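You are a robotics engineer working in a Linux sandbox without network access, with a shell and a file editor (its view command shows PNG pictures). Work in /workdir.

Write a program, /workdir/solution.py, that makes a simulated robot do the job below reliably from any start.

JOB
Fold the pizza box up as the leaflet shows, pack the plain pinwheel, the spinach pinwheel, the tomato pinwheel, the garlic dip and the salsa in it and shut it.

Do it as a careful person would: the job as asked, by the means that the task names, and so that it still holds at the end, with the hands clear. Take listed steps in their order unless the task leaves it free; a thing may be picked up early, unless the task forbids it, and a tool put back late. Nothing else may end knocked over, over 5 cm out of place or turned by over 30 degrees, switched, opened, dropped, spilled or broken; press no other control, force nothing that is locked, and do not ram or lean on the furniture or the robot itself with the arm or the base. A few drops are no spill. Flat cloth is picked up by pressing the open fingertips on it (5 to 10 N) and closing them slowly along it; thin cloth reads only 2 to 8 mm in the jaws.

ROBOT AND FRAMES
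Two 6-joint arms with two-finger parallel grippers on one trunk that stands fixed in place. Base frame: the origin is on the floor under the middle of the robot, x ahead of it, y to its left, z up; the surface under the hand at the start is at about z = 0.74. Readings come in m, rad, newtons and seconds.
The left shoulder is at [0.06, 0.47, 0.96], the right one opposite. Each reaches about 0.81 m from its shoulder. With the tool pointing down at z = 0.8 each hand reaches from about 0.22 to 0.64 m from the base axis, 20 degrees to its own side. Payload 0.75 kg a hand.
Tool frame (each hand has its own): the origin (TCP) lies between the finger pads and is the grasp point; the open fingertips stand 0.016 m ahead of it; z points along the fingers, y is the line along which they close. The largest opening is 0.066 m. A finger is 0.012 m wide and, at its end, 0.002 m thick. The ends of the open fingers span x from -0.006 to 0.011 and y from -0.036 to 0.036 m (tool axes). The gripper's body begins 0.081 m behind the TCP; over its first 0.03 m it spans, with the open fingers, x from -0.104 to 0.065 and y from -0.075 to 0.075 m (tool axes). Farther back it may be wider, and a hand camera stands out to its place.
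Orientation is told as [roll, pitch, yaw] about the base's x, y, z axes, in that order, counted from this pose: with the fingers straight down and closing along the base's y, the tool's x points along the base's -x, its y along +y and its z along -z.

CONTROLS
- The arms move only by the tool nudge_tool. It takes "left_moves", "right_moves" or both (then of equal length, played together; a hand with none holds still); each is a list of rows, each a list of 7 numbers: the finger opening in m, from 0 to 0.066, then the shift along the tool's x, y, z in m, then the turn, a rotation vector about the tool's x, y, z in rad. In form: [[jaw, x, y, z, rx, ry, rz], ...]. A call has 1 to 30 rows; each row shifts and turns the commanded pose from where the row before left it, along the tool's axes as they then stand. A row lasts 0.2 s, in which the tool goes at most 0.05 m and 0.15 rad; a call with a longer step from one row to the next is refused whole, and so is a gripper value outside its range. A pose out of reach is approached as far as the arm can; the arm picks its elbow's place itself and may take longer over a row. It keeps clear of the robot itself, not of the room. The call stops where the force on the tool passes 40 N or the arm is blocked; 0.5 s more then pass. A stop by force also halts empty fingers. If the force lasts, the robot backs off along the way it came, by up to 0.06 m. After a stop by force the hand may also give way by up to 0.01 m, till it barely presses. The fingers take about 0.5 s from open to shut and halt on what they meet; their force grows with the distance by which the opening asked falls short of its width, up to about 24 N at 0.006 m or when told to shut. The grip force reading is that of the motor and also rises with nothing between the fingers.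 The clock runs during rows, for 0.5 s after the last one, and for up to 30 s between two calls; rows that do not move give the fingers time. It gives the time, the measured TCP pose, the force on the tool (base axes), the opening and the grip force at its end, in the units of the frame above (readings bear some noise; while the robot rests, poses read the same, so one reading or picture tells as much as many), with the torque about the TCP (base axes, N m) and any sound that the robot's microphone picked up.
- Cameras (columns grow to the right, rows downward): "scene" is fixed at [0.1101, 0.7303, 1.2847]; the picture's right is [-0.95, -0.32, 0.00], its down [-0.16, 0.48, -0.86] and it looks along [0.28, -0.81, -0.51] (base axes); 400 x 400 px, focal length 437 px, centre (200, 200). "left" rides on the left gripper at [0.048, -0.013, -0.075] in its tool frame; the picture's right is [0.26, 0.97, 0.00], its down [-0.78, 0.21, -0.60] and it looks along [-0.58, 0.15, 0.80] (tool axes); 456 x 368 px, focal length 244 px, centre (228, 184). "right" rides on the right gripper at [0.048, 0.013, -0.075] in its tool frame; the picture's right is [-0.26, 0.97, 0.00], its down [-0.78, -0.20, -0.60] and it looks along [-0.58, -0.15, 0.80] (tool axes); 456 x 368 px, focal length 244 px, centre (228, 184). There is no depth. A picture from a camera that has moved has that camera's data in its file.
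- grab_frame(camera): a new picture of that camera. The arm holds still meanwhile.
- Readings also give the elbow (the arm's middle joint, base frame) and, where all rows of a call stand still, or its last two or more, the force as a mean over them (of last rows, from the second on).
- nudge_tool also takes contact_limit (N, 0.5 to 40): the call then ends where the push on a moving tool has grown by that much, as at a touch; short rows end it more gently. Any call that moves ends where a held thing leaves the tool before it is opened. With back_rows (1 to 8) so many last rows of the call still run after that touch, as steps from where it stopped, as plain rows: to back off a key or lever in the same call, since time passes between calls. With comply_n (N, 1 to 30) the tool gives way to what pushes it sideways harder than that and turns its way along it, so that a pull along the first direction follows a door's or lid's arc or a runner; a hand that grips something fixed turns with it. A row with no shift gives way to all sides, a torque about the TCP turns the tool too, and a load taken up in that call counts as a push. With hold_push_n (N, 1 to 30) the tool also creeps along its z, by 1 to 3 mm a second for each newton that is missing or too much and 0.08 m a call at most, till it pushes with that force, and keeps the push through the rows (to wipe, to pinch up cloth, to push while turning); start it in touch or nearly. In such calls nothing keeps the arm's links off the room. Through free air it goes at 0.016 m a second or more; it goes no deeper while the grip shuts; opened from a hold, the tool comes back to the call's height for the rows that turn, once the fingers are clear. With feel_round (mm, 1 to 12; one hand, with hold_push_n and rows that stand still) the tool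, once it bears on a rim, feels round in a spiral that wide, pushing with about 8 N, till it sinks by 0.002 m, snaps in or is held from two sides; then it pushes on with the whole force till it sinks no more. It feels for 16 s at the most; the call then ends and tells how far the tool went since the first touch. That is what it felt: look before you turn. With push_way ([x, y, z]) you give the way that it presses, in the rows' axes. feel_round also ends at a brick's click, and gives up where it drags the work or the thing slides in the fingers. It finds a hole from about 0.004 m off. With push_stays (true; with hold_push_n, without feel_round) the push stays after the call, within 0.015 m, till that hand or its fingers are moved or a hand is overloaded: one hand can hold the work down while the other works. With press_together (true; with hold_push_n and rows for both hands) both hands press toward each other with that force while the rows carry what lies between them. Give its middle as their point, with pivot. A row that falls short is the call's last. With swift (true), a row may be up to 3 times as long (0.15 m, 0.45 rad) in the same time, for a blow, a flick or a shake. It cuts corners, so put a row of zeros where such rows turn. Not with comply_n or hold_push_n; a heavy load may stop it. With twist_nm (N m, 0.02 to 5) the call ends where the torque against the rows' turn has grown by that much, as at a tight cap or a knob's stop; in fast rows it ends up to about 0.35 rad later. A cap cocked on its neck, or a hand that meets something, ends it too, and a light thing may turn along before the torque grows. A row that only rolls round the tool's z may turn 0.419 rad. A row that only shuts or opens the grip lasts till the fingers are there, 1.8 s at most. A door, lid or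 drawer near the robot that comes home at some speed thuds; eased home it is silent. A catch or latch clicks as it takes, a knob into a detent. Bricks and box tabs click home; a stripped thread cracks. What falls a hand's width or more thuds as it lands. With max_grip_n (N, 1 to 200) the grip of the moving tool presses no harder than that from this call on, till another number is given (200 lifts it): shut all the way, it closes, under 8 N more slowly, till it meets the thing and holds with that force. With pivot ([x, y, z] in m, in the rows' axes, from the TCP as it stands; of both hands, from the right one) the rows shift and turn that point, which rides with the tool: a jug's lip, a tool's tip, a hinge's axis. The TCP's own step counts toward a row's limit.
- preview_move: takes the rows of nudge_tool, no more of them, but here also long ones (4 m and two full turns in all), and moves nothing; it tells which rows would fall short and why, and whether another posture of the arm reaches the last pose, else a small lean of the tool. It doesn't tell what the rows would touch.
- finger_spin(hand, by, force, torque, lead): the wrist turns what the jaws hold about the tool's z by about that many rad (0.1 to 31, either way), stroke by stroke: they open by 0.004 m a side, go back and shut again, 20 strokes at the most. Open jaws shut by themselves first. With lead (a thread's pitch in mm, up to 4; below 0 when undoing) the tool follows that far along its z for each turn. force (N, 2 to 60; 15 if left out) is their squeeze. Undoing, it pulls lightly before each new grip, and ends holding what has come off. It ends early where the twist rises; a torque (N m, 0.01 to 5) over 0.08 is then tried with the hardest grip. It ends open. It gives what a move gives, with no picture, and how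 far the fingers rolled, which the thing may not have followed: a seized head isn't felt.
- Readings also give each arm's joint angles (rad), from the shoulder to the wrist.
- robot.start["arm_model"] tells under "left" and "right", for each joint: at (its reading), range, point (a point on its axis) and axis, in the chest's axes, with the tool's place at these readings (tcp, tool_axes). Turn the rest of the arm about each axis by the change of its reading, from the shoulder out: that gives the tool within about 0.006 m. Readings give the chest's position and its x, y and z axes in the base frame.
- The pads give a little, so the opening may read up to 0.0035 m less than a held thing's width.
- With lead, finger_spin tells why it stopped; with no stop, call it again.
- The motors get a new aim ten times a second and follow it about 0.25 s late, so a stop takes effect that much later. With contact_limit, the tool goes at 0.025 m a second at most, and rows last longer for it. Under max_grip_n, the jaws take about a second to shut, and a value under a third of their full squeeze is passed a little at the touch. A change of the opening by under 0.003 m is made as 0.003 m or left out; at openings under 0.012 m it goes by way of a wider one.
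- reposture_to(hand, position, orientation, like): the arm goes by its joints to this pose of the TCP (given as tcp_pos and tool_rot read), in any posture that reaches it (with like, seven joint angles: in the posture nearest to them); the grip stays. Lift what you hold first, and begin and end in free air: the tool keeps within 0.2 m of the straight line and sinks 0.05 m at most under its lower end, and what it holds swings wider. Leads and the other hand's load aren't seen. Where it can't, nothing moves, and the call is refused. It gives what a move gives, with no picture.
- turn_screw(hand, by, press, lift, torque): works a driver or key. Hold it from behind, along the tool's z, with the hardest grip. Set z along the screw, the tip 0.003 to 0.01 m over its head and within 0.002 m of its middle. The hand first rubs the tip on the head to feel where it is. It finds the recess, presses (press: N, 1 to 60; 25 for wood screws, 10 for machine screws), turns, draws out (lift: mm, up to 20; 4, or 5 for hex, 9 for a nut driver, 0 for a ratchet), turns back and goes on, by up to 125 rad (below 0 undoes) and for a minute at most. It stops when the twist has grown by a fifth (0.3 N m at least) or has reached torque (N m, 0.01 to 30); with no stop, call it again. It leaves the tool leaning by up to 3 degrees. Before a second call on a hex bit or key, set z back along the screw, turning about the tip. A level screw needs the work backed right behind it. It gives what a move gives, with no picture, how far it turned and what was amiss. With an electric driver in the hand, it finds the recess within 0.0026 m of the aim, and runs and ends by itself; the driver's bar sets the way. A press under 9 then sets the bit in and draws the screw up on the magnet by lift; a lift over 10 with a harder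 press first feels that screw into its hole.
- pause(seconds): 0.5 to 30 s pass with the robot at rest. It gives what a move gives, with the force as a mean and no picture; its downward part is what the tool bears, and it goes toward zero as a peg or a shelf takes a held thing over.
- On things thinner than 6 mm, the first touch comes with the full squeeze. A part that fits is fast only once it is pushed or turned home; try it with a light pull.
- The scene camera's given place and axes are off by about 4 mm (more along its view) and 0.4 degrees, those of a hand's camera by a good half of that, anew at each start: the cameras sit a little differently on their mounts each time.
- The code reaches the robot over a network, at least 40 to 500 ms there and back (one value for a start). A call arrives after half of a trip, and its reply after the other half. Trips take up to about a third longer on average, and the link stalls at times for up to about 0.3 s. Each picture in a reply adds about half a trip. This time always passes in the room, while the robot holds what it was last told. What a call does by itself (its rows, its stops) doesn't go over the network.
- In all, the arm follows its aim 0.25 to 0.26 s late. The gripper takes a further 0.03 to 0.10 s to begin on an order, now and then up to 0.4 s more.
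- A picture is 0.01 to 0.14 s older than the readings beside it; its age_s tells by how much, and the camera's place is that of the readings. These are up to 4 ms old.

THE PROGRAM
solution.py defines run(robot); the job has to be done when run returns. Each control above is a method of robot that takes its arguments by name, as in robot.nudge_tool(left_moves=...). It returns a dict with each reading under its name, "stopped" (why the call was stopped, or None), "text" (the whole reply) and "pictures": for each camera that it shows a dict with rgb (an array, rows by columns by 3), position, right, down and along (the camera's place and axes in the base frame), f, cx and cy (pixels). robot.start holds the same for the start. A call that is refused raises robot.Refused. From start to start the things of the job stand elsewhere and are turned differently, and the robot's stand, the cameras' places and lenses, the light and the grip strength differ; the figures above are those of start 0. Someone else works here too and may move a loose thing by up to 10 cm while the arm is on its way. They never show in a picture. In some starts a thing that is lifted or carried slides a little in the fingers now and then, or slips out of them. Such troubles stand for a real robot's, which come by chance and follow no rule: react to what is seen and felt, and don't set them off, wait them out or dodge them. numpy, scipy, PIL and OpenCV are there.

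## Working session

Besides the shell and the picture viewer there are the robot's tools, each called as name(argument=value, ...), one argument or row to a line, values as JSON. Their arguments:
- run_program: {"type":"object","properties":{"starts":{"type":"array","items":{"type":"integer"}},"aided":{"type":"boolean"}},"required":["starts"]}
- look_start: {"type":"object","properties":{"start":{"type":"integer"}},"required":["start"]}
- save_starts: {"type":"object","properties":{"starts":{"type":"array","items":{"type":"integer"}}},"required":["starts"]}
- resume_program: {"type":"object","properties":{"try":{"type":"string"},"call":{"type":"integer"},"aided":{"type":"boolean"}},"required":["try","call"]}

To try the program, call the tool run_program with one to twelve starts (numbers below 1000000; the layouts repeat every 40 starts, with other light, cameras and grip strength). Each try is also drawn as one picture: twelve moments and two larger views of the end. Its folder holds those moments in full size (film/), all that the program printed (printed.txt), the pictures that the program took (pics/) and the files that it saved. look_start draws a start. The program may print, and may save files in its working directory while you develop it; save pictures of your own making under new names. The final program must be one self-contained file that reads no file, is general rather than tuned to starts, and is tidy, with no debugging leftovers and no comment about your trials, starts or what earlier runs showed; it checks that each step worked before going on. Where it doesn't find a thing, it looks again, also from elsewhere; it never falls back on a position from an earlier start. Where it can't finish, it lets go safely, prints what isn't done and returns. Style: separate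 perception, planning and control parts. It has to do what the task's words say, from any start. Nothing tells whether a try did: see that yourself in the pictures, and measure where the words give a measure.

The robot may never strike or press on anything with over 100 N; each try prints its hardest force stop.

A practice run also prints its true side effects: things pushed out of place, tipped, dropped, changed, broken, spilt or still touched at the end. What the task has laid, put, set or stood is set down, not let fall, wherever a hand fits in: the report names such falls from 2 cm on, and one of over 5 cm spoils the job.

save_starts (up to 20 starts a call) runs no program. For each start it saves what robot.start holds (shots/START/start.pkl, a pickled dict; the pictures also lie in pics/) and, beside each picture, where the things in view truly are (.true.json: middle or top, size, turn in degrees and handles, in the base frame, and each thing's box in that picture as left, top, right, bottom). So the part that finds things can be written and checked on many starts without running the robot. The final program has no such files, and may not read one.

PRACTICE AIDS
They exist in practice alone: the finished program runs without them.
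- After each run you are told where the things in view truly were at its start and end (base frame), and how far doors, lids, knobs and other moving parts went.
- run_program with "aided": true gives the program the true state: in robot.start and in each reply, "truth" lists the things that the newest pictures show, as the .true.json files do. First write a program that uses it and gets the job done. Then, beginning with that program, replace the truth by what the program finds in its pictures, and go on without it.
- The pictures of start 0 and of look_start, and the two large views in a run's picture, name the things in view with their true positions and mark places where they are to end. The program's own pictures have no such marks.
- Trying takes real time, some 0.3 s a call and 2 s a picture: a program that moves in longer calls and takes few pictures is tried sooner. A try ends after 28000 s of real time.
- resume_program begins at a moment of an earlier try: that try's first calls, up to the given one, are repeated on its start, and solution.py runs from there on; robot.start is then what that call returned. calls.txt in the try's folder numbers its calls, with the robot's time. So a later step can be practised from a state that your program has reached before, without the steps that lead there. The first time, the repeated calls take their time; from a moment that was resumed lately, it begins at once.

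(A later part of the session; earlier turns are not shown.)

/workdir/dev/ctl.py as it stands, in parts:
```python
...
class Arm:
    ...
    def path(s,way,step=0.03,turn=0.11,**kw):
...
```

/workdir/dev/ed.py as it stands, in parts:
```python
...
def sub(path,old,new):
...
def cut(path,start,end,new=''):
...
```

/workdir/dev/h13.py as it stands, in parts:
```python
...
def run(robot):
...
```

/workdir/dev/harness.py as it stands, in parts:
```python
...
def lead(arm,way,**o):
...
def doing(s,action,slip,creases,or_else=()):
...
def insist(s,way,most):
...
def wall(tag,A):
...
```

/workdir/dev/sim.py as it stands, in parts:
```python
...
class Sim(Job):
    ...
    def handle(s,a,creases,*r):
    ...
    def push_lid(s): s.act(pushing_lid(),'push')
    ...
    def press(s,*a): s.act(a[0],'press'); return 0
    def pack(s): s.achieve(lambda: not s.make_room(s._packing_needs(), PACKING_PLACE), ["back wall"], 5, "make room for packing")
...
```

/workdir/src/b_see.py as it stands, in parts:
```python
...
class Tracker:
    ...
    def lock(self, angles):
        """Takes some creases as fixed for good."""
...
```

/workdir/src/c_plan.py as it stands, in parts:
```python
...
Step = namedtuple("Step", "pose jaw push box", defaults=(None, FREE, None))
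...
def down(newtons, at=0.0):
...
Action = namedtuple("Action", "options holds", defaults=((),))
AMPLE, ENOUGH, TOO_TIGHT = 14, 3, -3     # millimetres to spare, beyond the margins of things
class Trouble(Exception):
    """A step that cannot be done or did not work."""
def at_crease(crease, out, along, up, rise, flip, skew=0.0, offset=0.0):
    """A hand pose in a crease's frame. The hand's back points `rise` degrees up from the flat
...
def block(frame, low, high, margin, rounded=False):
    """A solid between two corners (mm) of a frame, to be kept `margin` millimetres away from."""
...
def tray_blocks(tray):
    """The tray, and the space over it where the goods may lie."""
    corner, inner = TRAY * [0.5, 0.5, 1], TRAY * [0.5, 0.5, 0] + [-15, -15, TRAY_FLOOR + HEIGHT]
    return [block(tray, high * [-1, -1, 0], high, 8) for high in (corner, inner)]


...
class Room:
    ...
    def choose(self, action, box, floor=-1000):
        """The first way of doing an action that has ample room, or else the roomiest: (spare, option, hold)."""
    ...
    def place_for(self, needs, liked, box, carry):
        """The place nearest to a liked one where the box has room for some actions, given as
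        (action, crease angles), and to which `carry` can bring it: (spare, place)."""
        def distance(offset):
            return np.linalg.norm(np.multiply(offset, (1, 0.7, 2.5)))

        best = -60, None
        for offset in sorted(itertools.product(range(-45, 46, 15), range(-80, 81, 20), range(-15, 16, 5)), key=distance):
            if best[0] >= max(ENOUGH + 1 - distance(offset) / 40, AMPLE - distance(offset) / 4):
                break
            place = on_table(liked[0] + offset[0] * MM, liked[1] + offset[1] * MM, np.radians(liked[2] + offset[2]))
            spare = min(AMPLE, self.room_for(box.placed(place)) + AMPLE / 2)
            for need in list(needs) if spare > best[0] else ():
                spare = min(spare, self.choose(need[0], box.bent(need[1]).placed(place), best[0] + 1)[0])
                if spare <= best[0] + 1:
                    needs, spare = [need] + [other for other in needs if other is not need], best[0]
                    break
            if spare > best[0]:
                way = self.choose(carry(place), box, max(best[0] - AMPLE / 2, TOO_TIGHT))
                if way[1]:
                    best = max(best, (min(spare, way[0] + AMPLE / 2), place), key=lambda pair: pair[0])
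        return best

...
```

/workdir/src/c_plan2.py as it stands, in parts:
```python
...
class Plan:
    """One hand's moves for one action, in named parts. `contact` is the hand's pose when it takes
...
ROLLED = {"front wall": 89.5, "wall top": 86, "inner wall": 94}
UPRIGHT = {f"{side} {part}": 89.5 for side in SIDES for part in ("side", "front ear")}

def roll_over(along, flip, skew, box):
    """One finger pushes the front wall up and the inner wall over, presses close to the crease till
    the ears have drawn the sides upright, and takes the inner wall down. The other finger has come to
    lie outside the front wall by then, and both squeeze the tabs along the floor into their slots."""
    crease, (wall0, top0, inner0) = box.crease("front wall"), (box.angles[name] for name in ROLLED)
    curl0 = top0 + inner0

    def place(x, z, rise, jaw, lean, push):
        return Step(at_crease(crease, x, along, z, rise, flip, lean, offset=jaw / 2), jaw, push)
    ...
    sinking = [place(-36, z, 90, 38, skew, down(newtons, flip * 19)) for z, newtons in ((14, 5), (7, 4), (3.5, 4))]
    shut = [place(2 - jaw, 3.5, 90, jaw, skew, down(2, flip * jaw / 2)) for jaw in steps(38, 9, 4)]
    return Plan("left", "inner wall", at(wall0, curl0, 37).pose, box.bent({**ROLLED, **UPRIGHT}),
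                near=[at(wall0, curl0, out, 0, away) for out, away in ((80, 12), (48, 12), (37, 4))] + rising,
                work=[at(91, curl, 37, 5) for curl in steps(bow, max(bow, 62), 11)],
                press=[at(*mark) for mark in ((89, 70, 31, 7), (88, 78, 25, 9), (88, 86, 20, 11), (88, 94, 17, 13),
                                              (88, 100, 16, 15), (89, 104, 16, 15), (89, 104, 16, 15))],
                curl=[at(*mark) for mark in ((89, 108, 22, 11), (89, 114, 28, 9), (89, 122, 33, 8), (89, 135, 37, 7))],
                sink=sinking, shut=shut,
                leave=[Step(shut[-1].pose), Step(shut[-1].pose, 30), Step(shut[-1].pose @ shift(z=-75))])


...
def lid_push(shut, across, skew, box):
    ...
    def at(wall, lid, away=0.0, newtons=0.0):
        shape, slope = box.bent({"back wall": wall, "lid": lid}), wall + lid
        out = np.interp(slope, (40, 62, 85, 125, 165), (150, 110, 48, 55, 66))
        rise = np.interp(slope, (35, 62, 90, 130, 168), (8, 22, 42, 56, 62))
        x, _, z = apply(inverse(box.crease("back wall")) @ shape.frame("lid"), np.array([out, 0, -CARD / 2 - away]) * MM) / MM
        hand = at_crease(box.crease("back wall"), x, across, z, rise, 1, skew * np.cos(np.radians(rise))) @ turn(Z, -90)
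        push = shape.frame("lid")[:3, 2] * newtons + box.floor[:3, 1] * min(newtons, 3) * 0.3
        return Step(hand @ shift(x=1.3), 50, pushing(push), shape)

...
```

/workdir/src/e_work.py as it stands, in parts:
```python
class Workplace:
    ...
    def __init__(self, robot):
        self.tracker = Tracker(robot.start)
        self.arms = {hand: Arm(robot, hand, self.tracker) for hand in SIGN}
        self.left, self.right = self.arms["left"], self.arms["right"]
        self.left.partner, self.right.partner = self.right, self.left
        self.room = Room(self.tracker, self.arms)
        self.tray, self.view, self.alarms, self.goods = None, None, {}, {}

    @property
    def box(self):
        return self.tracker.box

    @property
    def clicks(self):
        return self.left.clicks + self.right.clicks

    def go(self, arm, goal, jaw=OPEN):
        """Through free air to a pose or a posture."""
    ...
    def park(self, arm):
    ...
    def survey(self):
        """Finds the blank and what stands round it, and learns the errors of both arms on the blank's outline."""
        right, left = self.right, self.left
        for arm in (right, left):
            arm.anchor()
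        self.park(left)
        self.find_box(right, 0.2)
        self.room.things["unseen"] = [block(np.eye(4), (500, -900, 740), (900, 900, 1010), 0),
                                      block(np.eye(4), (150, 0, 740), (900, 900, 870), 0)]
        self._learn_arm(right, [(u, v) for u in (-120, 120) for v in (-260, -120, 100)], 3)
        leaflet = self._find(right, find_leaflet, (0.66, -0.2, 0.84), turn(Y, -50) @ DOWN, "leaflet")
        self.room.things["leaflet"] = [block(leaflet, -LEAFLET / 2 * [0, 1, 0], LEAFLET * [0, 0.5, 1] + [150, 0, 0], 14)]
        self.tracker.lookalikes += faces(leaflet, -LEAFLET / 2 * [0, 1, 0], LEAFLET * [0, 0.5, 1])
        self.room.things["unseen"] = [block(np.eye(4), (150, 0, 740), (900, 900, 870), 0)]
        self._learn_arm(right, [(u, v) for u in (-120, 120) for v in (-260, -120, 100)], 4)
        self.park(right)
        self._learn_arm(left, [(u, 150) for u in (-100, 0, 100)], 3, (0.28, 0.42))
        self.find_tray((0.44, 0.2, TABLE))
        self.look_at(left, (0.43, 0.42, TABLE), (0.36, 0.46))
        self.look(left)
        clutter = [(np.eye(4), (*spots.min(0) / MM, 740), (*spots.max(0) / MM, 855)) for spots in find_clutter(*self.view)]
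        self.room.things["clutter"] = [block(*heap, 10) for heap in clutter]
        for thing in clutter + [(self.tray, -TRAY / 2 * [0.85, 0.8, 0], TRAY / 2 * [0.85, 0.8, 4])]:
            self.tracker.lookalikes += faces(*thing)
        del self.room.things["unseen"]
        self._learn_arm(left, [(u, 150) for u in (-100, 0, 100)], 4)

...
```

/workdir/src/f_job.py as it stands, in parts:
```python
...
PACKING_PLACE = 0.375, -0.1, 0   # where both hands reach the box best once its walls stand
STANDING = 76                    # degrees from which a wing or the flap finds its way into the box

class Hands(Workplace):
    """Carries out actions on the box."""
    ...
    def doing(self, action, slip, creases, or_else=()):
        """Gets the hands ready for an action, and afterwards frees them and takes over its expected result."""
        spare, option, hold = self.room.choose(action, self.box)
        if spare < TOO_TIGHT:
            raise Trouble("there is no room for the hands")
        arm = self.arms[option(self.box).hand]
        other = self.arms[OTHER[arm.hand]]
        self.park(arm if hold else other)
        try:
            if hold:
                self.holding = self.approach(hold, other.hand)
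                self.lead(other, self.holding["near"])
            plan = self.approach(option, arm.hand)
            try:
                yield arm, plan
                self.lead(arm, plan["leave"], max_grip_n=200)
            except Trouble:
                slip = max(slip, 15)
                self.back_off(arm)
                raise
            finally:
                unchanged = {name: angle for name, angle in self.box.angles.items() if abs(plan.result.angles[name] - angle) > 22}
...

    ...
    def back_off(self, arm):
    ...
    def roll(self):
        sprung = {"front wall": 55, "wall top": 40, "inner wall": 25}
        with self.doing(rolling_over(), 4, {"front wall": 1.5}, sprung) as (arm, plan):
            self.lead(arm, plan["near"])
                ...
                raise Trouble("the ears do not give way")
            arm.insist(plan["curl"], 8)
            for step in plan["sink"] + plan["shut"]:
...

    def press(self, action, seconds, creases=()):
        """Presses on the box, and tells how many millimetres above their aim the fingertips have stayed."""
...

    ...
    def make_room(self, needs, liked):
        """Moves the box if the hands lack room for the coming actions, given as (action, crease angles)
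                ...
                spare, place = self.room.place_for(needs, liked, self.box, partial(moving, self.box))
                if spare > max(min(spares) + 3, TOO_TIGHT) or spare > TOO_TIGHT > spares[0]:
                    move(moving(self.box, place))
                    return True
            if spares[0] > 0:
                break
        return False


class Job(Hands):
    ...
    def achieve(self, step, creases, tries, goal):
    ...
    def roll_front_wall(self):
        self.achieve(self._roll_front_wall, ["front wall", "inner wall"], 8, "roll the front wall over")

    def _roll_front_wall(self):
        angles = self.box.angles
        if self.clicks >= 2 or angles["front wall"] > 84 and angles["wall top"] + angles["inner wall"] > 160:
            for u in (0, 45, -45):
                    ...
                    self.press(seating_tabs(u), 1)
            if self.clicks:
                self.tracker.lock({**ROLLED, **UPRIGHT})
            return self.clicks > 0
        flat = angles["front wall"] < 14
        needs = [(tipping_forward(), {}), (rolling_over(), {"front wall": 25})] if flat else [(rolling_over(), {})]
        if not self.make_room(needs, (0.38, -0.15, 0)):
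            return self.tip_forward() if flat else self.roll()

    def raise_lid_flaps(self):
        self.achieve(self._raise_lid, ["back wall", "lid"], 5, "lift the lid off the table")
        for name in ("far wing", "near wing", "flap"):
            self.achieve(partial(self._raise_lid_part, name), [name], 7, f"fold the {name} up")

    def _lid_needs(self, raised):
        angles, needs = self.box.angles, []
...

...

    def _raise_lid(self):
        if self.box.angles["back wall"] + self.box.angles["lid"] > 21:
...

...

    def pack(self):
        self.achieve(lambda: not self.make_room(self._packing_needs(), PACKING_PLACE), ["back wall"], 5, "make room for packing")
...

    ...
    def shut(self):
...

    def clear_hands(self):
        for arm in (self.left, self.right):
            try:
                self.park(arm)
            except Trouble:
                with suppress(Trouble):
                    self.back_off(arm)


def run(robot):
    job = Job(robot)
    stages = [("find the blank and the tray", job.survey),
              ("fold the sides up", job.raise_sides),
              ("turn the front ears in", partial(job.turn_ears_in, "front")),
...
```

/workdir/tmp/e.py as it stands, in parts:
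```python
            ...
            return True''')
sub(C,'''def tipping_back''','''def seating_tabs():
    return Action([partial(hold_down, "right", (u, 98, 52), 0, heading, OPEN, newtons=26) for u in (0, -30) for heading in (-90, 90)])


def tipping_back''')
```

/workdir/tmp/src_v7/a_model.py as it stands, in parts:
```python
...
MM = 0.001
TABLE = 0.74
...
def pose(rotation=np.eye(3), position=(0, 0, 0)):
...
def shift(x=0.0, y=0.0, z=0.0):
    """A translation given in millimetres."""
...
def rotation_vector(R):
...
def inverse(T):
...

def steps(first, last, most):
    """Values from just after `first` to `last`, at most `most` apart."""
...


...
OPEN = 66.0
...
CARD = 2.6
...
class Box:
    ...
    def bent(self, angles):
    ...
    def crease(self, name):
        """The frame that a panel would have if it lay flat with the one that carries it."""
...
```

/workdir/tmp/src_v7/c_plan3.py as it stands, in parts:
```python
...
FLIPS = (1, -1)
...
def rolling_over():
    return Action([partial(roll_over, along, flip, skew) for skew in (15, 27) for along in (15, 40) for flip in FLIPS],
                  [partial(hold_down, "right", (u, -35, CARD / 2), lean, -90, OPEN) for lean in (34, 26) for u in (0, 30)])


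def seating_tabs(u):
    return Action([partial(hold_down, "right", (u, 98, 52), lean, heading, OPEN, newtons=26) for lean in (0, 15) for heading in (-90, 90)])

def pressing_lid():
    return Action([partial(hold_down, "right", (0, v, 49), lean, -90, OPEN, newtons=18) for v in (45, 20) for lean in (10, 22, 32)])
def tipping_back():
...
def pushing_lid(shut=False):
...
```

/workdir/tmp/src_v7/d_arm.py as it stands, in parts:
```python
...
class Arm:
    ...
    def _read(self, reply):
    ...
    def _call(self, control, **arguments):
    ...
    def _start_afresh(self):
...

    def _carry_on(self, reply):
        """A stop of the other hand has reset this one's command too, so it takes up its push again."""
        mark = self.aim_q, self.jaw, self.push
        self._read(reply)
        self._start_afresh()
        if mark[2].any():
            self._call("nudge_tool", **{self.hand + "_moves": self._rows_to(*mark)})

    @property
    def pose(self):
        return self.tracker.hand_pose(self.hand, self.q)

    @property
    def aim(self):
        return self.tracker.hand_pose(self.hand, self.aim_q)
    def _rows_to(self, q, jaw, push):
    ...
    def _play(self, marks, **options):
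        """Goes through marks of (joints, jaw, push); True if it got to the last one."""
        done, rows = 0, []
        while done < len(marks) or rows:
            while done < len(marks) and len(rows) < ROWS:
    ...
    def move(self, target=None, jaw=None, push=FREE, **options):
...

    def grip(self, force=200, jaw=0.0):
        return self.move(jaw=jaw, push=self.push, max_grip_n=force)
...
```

```bash
cd /workdir; f(){ awk -v a=$2 -v b=$3 '/==/ && $1>=a && $1<=b' runs/064_start$1/out.txt | sed -E 's/ (FBE|NBE)=-?[0-9]+//g' | cut -c1-175; }; echo 13; f 13 150 237; echo 18; f 18 165 235; echo 9; f 9 195 235
```

```text
13
156 == squeeze_up[far side, 1, 0]  spare 14 t=386 [372 -209 -2.2d] FS=32 NS=84 NFE=-6
167 == handling[(far side, 33, 0, 1, 0, 84), bend]  spare 14 t=412 [371 -213 -1.7d] FS=58 NS=84 NFE=-6
179 == handling[(far front ear, 36, -4, -1, -102, None), bend]  spare 11 t=448 [377 -209 -1.7d] FS=86 FFE=-7 NS=84 NFE=-6
190 == handling[(near front ear, 36, 4, -1, 102, None), bend]  spare 14 t=489 [385 -215 2.0d] FS=84 FFE=81 NS=84 NFE=-6
205 == handling[(far side, 27, 0, 1, 0, 84), slide]  spare -2 t=537 [377 -217 -1.3d] FS=84 FFE=81 NS=81 NFE=82
213 == handling[(near side, 30, 65, 1, 45, None), tip] hold_down[left, (0, 135, 1.3), 30, 100, 14] spare 5 t=582 [384 -162 -0.8d] FS=84 FFE=81 NS=81 NFE=82
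237 == roll_over[40, -1, 15] hold_down[(30, -35, 1.3), 34, -90, 66.0] spare -1 t=650 [382 -161 -0.9d] FW=24 FS=84 FFE=82 NS=78 NFE=82
18
168 == handling[(far side, 27, 0, 1, 0, 84), slide]  spare 14 t=470 [439 -220 -3.4d] FS=85 FFE=-7 NS=84 NFE=-4
176 == handling[(far front ear, 36, -4, -1, -102, None), bend]  spare 14 t=490 [365 -222 -0.1d] FS=84 FFE=-7 NS=84 NFE=-4
188 == handling[(near front ear, 36, 4, -1, 90, None), bend]  spare 12 t=534 [376 -229 4.8d] FS=82 FFE=80 NS=84 NFE=-4
203 == handling[(far side, 27, 0, 1, 0, 84), slide]  spare 14 t=584 [374 -234 2.0d] FS=82 FFE=80 NS=84 NFE=82
211 == handling[(far side, 27, 0, 1, 0, 84), slide]  spare 14 t=603 [371 -182 -4.1d] FS=84 FFE=80 NS=84 NFE=82
219 == handling[(far side, 30, -65, 1, -35, None), tip] hold_down[left, (0, 135, 1.3), 30, 100, 14] spare 14 t=622 [372 -182 -4.2d] FS=85 FFE=80 NS=84 NFE=82
9
195 == handling[(far front ear, 36, -4, -1, -102, None), bend]  spare 13 t=438 [372 -222 -4.8d] FS=84 FFE=-6 NS=84 NFE=-6
206 == handling[(near front ear, 36, 4, -1, 90, None), bend]  spare 14 t=477 [382 -229 0.0d] FS=81 FFE=80 NS=84 NFE=-6
222 == handling[(far side, 27, 0, 1, 0, 84), slide]  spare -2 t=525 [374 -234 -3.1d] FS=81 FFE=80 NS=83 NFE=82
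231 == handling[(near side, 30, 65, 1, 35, None), tip] hold_down[left, (0, 135, 1.3), 30, 100, 14] spare 9 t=547 [377 -156 0.0d] FS=84 FFE=80 NS=83 NFE=82
```

```bash
cd /workdir && cp -r src tmp/src_v8 && cat dev/ed.py && cat dev/h5.py && cat dev/mk.py
```

```text
def _p(path): return '/workdir/'+(path if '/' in path else f'src/{path}.py')
def sub(path,old,new):
    path=_p(path); s=open(path).read(); assert s.count(old)==1,(path,old[:60],s.count(old)); open(path,'w').write(s.replace(old,new))
def cut(path,start,end,new=''):
    path=_p(path); s=open(path).read(); assert s.count(start)==1,(path,start,s.count(start)); i=s.index(start); j=s.index(end,i+len(start)) if end else len(s); open(path,'w').write(s[:i]+new+s[j:])
def add(path,new): open(_p(path),'a').write(new)
def run(robot):
    W=begin(robot,Job); QUIET[0]=True; TALK[0]=False; LIMIT[0]=SPY.t+2600
    stages=[('s',W.survey),('a',W.raise_sides),('b',partial(W.turn_ears_in,'front')),('c',W.roll_front_wall),('d',partial(W.turn_ears_in,'back')),
            ('e',W.raise_lid_flaps),('f',W.raise_back_wall),('g',W.pack),('h',W.shut)]
    try:
        for name,f in stages:
            if name in getattr(W,'done',''): continue
            ONLY[:]=[] if name in 'sabc' else ["FBE","NBE","BW","L","FWi","NWi","FL"]
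            f(); snap(); W.done=getattr(W,'done','')+name; print(SPY.n,'DONE',name,'t=%.0f'%SPY.t,describe(truth()),goods(W) if name in 'gh' else ''); checkpoint(name,W)
        W.clear_hands(); snap(); print('END',describe(truth()))
    except (Trouble,Enough) as t: print('TROUBLE',repr(t))
    finally: savelog()
import sys,glob,base64,pickle,py_compile
# mk.py exp.py [run checkpoint]
src=''.join(open(f).read() for f in sorted(glob.glob('/workdir/src/*.py')))
res=''
if len(sys.argv)>2:
    d=glob.glob(f'/workdir/runs/{int(sys.argv[2].split("_")[0]):03d}_start{sys.argv[2].split("_")[1] if "_" in sys.argv[2] else "*"}')[0]
    b=open(f'{d}/cp_{sys.argv[3]}.pkl','rb').read()
    if len(sys.argv)>4:
        st=pickle.loads(b); n=st['n']=int(sys.argv[4]); L=[l for l in pickle.load(open(d+'/log.pkl','rb')) if 'x' in l and l['n']>n][0]
        st['tracker'].update(state=L['x'],covariance=L['P'],rival={}); st['arms']={h:{} for h in st['arms']}; st['true']=('Box',L['floor'],L['angles']); b=pickle.dumps(st)
    res=base64.b64encode(b).decode(); print('resume',d.split('/')[-1],pickle.loads(b)['n'])
open('/workdir/solution.py','w').write(src+open('/workdir/dev/harness.py').read()+f'RESUME="{res}"\n'+''.join(open('/workdir/dev/'+f+'.py').read() for f in sys.argv[1].split('+')))
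py_compile.compile('/workdir/solution.py',doraise=True)
```

```bash
cd /workdir && cat > /tmp/e1.py <<'E'
import sys; sys.path.insert(0,'/workdir/dev')
from ed import *
# --- arm
cut('d_arm','    def _carry_on(self, reply):','    @property\n    def pose','''    def _carry_on(self, reply):
        """A stop of the other hand has reset this one's command too, so it takes up its push again."""
        q, jaw, push = self.aim_q, self.jaw, self.push * (0.75 if f"({self.hand} hand)" in reply["stopped"] else 1)
        self._read(reply)
        self._start_afresh()
        for _ in range(3 if push.any() else 0):
            self._call("nudge_tool", **{self.hand + "_moves": self._rows_to(q, jaw, push)})
            if not self.reply["stopped"]:
                break
            self.partner._read(self.reply)
            self.partner._start_afresh()
            self._start_afresh()

''')
sub('d_arm','''        done, rows = 0, []
''','''        done, rows, stops = 0, [], 0
''')
sub('d_arm','''                row = re.search(r"row (\\d+)", why or "")
                if not (row and "left the tool" in why):
                    return False
''','''                row, stops = re.search(r"row (\\d+)", why or ""), stops + 1
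                if not row or stops > 12 or "left the tool" not in why and f"({self.partner.hand} hand)" not in why:
                    return False
''')
sub('d_arm','''    def grip(self, force=200''','''    def relent(self):
        """Takes out of a push what the joints' friction adds to its reading, which would bring on a force stop."""
        meant = np.linalg.norm(self.push[0])
        excess = np.linalg.norm(self.reply[self.hand + "_force"]) - meant - 7
        if meant and excess > 1:
            self.move(push=self.push * max(0.5, 1 - excess / meant))

    def grip(self, force=200''')
# --- plans
sub('c_plan2','''def roll_over(along, flip, skew, box):''','''def tab_moves(along, flip, skew, box):
    """The fingers take both walls higher up, so that friction can draw the inner one down."""
    def at(z, jaw, newtons=0):
        return Step(at_crease(box.crease("front wall"), -3, along, z, 90, flip, skew), jaw, down(newtons))

    return dict(regrip=[at(3.5, 15), at(15, 15)], draw=[at(15, 0, newtons) for newtons in (8, 12, 16, 20)],
                leave=[at(10, 30), Step(at(10, 30).pose @ shift(z=-70))])


def tab_seat(along, flip, skew, box):
    moves = tab_moves(along, flip, skew, box)
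    low = moves["regrip"][0].pose
    return Plan("right", "front wall", low, box.bent({**ROLLED, **UPRIGHT}),
                near=[Step(low @ shift(z=-80), 44), Step(low @ shift(z=-15)), Step(low)], **moves)


def roll_over(along, flip, skew, box):''')
sub('c_plan2','''                sink=sinking, shut=shut,
                leave=[Step(shut[-1].pose), Step(shut[-1].pose, 30), Step(shut[-1].pose @ shift(z=-75))])''','''                sink=sinking, shut=shut, **tab_moves(along, flip, skew, box))''')
sub('c_plan2','out = np.interp(slope, (40, 62, 85, 125, 165), (150, 110, 48, 55, 66))','out = np.interp(slope, (15, 28, 40, 62, 85, 125, 165), (170, 150, 150, 110, 48, 55, 66))')
sub('c_plan3','''[partial(hold_down, "right", (u, -35, CARD / 2), lean, -90, OPEN) for lean in (34, 26) for u in (0, 30)])''',
 '''[partial(hold_down, "right", (u, -35, CARD / 2), lean, -90, OPEN, newtons=16) for lean in (34, 26) for u in (0, 30)])''')
cut('c_plan3','def seating_tabs(u):','def pressing_lid','''def seating_tabs():
    return Action([partial(tab_seat, along, flip, skew) for skew in (0, -15, 15) for along in (0, -35, 35) for flip in FLIPS])


def pressing_wall_top():
    return Action([partial(hold_down, "right", (0, 98, 52), lean, heading, OPEN, newtons=22) for lean in (0, 15) for heading in (-90, 90)])


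''')
sub('c_plan','return [block(tray, high * [-1, -1, 0], high, 8) for high in (corner, inner)]','return [block(tray, high * [-1, -1, -3], high, 8) for high in (corner, inner)]')
sub('e_work','''self.room.things["clutter"] = [block(*heap, 10) for heap in clutter]''','''self.room.things["clutter"] = [block(frame, low - 50 * Z, high, 10) for frame, low, high in clutter]''')
# --- job
sub('f_job','''                self.lead(other, self.holding["near"])
''','''                self.lead(other, self.holding["near"])
                other.relent()
''')
cut('f_job','''            arm.insist(plan["curl"], 8)''','    def press(self','''            arm.insist(plan["curl"], 5)
            for step in plan["sink"] + plan["shut"]:
                self.lead(arm, [step])
            self._latch(arm, plan)

    def seat_tabs(self):
        with self.doing(seating_tabs(), 4, {"front wall": 1.5}, SPRUNG_OPEN) as (arm, plan):
            self.lead(arm, plan["near"])
            self._latch(arm, plan)

    def _latch(self, arm, plan):
        """A hard squeeze brings the tabs over their slots, and a light one draws them down till they click."""
        arm.grip()
        if arm.width > 11:
            raise Trouble("the inner wall does not go home")
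        for force in (8, 11, 6):
            if self.clicks:
                break
            self.lead(arm, plan["regrip"], max_grip_n=200)
            arm.grip()
            arm.grip(force)
            for step in plan["draw"]:
                if not self.clicks and arm.pose[2, 3] > TABLE + 6 * MM:
                    self.lead(arm, [step])
            arm.move(arm.pose)

''')
sub('f_job','''        sprung = {"front wall": 55, "wall top": 40, "inner wall": 25}
        with self.doing(rolling_over(), 4, {"front wall": 1.5}, sprung)''','''        with self.doing(rolling_over(), 4, {"front wall": 1.5}, SPRUNG_OPEN)''')
sub('f_job','''STANDING = 76 ''','''SPRUNG_OPEN = {"front wall": 53, "wall top": 50, "inner wall": 45}
STANDING = 76 ''')
cut('f_job','''        if self.clicks >= 2 or angles''','''        flat = angles''','''        if self.clicks:
            self.tracker.lock({**ROLLED, **UPRIGHT})
            return True
        if angles["front wall"] > 84 and angles["wall top"] + angles["inner wall"] > 160:
            return self.seat_tabs()
''')
sub('f_job','''            if spares[0] > 0:
                break
        return False
''','''            if spares[0] > 0:
                break
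        return len(needs) > 1 and spares[0] <= 0 and self.make_room(needs[:1], liked)
''')
cut('f_job','    def raise_lid_flaps(self):','    def _lid_needs','''    def raise_lid_flaps(self):
        for name in ("far wing", "near wing", "flap"):
            self.achieve(partial(self._raise_lid_part, name), [name, "back wall", "lid"], 10, f"fold the {name} up")

''')
cut('f_job','    def _raise_lid(self):','    def pack(self):','''    def _lifts_lid(self, least):
        """If the lid slopes by less than some degrees, tips the box back to bend the back wall; True if it had to."""
        if self.box.angles["back wall"] + self.box.angles["lid"] > least:
            return False
        if not self.make_room([(tipping_back(), {})] + self._lid_needs({"back wall": 28, "lid": 0}), PACKING_PLACE):
            self.handle(tipping_back(), {"back wall": 10, "lid": 8}, 10)
        return True

    def _raise_lid_part(self, name):
        angle, untouched = self.box.angles[name], self.box.angles["far wing"] < 20
        if angle > STANDING:
            return True
        needs = self._lid_needs({})
        if not self._lifts_lid(21 if untouched else 12) and not self.make_room(needs, PACKING_PLACE):
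            self.handle(needs[0][0], {name: 8, "back wall": 3, "lid": 3}, 1 if "wing" in name and angle < 45 else 10)

    def raise_back_wall(self):
        self.achieve(self._raise_back_wall, ["back wall", "lid"], 7, "fold the back wall up")
        with suppress(Trouble):
            self.press(pressing_wall_top(), 1)

    def _raise_back_wall(self):
        if self.box.angles["back wall"] > 35:
            return True
        cramped = self.room.choose(pushing_lid(), self.box)[0] < TOO_TIGHT
        if not self._lifts_lid(20 if cramped else 8) and not self.make_room([(pushing_lid(), {})], PACKING_PLACE):
            self.push_lid()

''')
cut('f_job','    def clear_hands(self):','def run(robot)','''    def clear_hands(self):
        for arm in (self.left, self.right):
            for _ in range(3):
                try:
                    self.park(arm)
                    break
                except Trouble:
                    with suppress(Trouble):
                        self.back_off(arm)
                        arm.move(shift(z=40) @ arm.aim)


''')
E
python3 /tmp/e1.py && cat dev/sim.py | head -70
```

```text
# offline walk through the job with ideal execution: sim.py layout [seed]
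exec(open('/workdir/dev/lib.py').read())
LEAF=pickle.load(open('/workdir/tmp/leaf.pkl','rb'))
class Sim(Job):
    clicks=0
    def __init__(s,k,seed=0):
        st=startof(k); tr=s.tracker=Tracker(st); L=LEAF[k]; t=L[1]; b=t['pizza box']; s.rng=np.random.default_rng(seed); s.seed=seed
        tr.state[:3]=*b['centre'][:2],np.radians((b['yaw']+360)%360-180)
        room=s.room=Room(tr,{}); del room.things['unseen']
        room.things['leaflet']=[block(on_table(*L[0])@LEAFLET_LEAN,-LEAFLET/2*[0,1,0],LEAFLET*[0,.5,1]+[150,0,0],14)]
        y=t['black serving tray']; s.tray=on_table(*y['centre'][:2],np.radians(y['yaw']+(90 if y['size'][0]<y['size'][1] else 0))); s.t=t
        room.things['tray']=tray_blocks(s.tray); s.out=[]; s.right=s.left=None
    def check(s,*a): s.tracker.rival={}
    def act(s,action,tag):
        sp,o,h=s.room.choose(action,s.box)
        if sp<TOO_TIGHT: s.out.append('!'+tag); raise Trouble('no room '+tag)
        p=o(s.box); r=p.result
        if tag=='mv': s.out.append(place(r.floor)+('%.0f'%sp if sp<8 else ''))
        elif sp<8: s.out.append('%s:%.0f'%(tag,sp))
        j=s.rng.normal(0,1,3)*[.004,.005,.025]*(3 if 'front ear' in tag else 1)*bool(s.seed)
        s.tracker.expect(r.placed(pose(position=(*j[:2],0))@r.floor@pose(spin(Z*j[2]))))
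    def lift(s,n): s.act(lifting(n),'lift '+n); s.tracker.expect(s.box.bent({n:s.box.angles[n]+3}))
    def squeeze(s,n): s.act(squeezing(n),'sq')
    def handle(s,a,creases,*r):
        s.act(a,'mv' if not creases else list(creases)[0])
        if creases and 'side' in list(creases)[0] and s.box.angles[list(creases)[0]]>70: s.tracker.expect(s.box.bent({list(creases)[0]:83,list(creases)[1]:-2}))
    def shove(s,a): s.out.append('drag'); s.act(a,'mv')
    def tip_forward(s): s.act(tipping_forward(),'tip')
    def roll(s): s.act(rolling_over(),'roll'); s.clicks=2
    def push_lid(s): s.act(pushing_lid(),'push')
    def push_lid_shut(s): s.act(pushing_lid(True),'shut')
    def press(s,*a): s.act(a[0],'press'); return 0
    def pack(s): s.achieve(lambda: not s.make_room(s._packing_needs(), PACKING_PLACE), ["back wall"], 5, "make room for packing")
def one(a):
    global print
    k,seed=a; W=Sim(k,seed); t=time.time(); print=lambda *a:0; W.out.append(place(W.box.floor))
    try:
        for n,f in zip('abcdefgh',[W.raise_sides,partial(W.turn_ears_in,'front'),W.roll_front_wall,partial(W.turn_ears_in,'back'),W.raise_lid_flaps,W.raise_back_wall,W.pack,W.shut]):
            W.out.append(n.upper()); f()
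    except Trouble as e: W.out.append('FAIL')
    return '%d/%d %s %.0fs'%(k,seed,' '.join(W.out),time.time()-t)
if __name__=='__main__':
    import multiprocessing as mp
    ks=[int(k) for k in sys.argv[1].split(',')] if sys.argv[1]!='all' else range(20)
    with mp.Pool() as P:
        for l in P.imap(one,[(k,int(s)) for k in ks for s in sys.argv[2:] or [0]]): print(l,flush=True)
```

```bash
cd /workdir && time python3 dev/sim.py all 1 | cut -c1-260
```

```text
Still running in the background as job /tmp/bash_jobs.1000/2b97ba6804d9 (pid 11392).
```

```bash
cat /tmp/bash_jobs.1000/2b97ba6804d9/stdout /tmp/bash_jobs.1000/2b97ba6804d9/stderr
```

```text
0/1 [331 -102 5] A [390 -200 -0] sq:3 B far front ear:6 C [380 -150 0] roll:8 D [375 -100 0] E near wing:7 F G H 12s
1/1 [378 -132 -1] A [390 -200 0] sq:3 B far front ear:6 C [380 -150 0] roll:8 D [375 -100 0] E near wing:7 F G H 12s
2/1 [357 -82 7] A drag [390 -200 0] lift near side:7 B [360 -220 -5] C [380 -150 -0] D E [375 -100 0] [375 -100 -0] [375 -100 -0] F G H 14s
3/1 [381 -163 11] A [390 -220 5] lift far back ear:6 B far front ear:8 C [350 -170 -0] [350 -170 -0] [350 -170 -0] D E [375 -100 -0] [375 -100 0] [375 -100 -0] near wing:7 F G H 32s
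4/1 [362 -12 1] A drag [390 -200 0] lift near side:7 B [360 -220 -5] C [380 -150 -0] D E [375 -100 0] [375 -100 -0] [375 -100 -0] F G H 14s
5/1 [441 -214 17] A near side:7 [350 -200 0]5 B C [380 -150 0] roll:8 D [375 -100 0] E near wing:7 F G H 12s
6/1 [291 -165 -20] A far side:5 [390 -200 -0] sq:3 B far front ear:6 C [365 -170 -5] D [375 -100 -0] E near wing:7 F G H 15s
7/1 [391 -166 9] A lift near side:4 B [360 -220 -5] C [380 -150 -0] roll:8 D [375 -100 0] E near wing:7 F G H 12s
8/1 [406 -125 -3] A [350 -200 0]5 B C [380 -150 0] roll:8 D [375 -100 0] E near wing:7 F G H 11s
9/1 [393 -234 -16] A [390 -200 -0] sq:3 B far front ear:6 C [365 -190 -10] [365 -190 -10] [365 -190 -10] D [375 -100 -0] E [375 -100 -0] F G H 83s
10/1 [335 -123 11] A [390 -200 0] sq:3 B far front ear:6 C [380 -150 0] roll:8 D [375 -100 0] E near wing:7 F G H 12s
11/1 [368 -121 1] A [390 -200 -0] sq:3 B far front ear:6 C [380 -170 -5] roll:6 D [375 -100 -0] E near wing:7 F G H 13s
12/1 [426 -175 -7] A lift far back ear:7 B [360 -220 -5] C [380 -150 -0] roll:8 D [375 -100 0] E near wing:7 F G H 12s
13/1 [446 -238 30] A [390 -220 -0] lift near side:6 B C [380 -150 -0] roll:4 D near back ear:7 E [375 -120 5] [375 -120 5] F G H 149s
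14/1 [361 -160 2] A [390 -200 0] sq:3 B far front ear:6 C [380 -150 0] roll:5 D [375 -100 0] E near wing:7 F G H 14s
15/1 [397 -186 5] A B [360 -220 -5] C [380 -150 -0] roll:8 D [375 -100 0] E near wing:7 F G H 12s
16/1 [352 -83 1] A drag [350 -200 0] [390 -200 -0] [390 -200 0] B [360 -220 -5] C [380 -150 -0] D near back ear:6 E [375 -100 0] [375 -100 0] near wing:5 F G H 13s
17/1 [364 -60 -23] A [390 -200 0] sq:3 B far front ear:6 C [380 -150 0] roll:8 D [375 -100 0] E near wing:7 F G H 12s
18/1 [433 -258 -1] A B far front ear:3 C [380 -210 -0] [380 -150 0] roll:4 D near back ear:7 E [375 -120 0] [375 -120 0] [375 -120 -0] [375 -120 -0] F G H 439s
19/1 [352 -148 -11] A [390 -200 0] sq:3 B far front ear:6 C [380 -170 -5] roll:6 D [375 -100 -0] E near wing:7 F G H 12s

real	10m36.824s
user	14m59.447s
sys	0m0.145s
```

```bash
cd /workdir && cat > /tmp/e2.py <<'E'
import sys; sys.path.insert(0,'/workdir/dev')
from ed import *
sub('c_plan','        best = -60, None\n','        best = TOO_TIGHT, None\n')
sub('f_job','''                if spare > max(min(spares) + 3, TOO_TIGHT) or spare > TOO_TIGHT > spares[0]:
                    move(moving(self.box, place))
                    return True
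''','''                if place is not None and min(spares) > 0 and np.abs(place - self.box.floor)[:2, [0, 3]].dot([0.25, 1]).max() < 0.016:
                    return False
                if spare > max(min(spares) + 3, TOO_TIGHT) or spare > TOO_TIGHT > spares[0]:
                    move(moving(self.box, place))
                    return True
''')
sub('f_job','''np.abs(place - self.box.floor)[:2, [0, 3]].dot([0.25, 1]).max() < 0.016:''','''apart(place, self.box.floor) < 0.012:''')
sub('a_model','''def steps(first''','''def apart(A, B):
    """How far two poses are from each other, with a turn counted as the way of a point 0.15 m out."""
    return np.hypot(np.linalg.norm((A - B)[:3, 3]), 0.15 * np.linalg.norm(rotation_vector(inverse(A) @ B)))


def steps(first''')
sub('f_job','''["front wall", "inner wall"], 8, "roll''','''["front wall", "inner wall"], 12, "roll''')
E
python3 /tmp/e2.py && time timeout 560 python3 dev/sim.py 3,9,13,18,2,16 1 | cut -c1-260
```

```text
3/1 [381 -163 11] A [390 -220 5] lift far back ear:6 B far front ear:8 C [350 -170 -0] [380 -150 5] roll:6 D E [375 -100 0] [375 -100 -0] [375 -100 -0] F G H 29s
9/1 [393 -234 -16] A [390 -200 -0] sq:3 B far front ear:6 C [365 -190 -10] [380 -150 -0] D E [375 -100 -0] [375 -100 -0] [375 -100 -0] F G H 32s
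13/1 [446 -238 30] A [390 -220 -0] lift near side:6 B C [380 -150 -0] roll:4 D near back ear:7 E [375 -120 5] [375 -120 5] F G H 49s
18/1 [433 -258 -1] A B far front ear:3 C [380 -210 -0] [380 -150 0] roll:4 D near back ear:7 E [375 -120 0] [375 -120 0] [375 -120 0] F G H 102s
2/1 [357 -82 7] A drag [390 -200 0] lift near side:7 B [360 -220 -5] C [380 -150 -0] D E [375 -100 0] [375 -100 -0] [375 -100 -0] F G H 15s
16/1 [352 -83 1] A drag [350 -200 0] [390 -200 -0] [390 -200 0] B [360 -220 -5] C [380 -150 -0] D near back ear:6 E [375 -100 0] [375 -100 0] near wing:5 F G H 14s
real	2m14.737s
user	3m58.852s
sys	0m0.150s
```

```bash
cd /workdir && cat >> dev/harness.py <<'E'
_latch=Hands._latch
def latch(s,A,plan):
    if not SPY.truth: return _latch(s,A,plan)
    g=A.grip
    def grip(*a): r=g(*a); wall('   grip%s'%(a and a[0] or ''),A); return r
    A.grip=grip
    try: return _latch(s,A,plan)
    finally: del A.grip; wall('   latched',A)
Hands._latch=latch
E
python3 dev/mk.py h5
```

```text
(no output)
```

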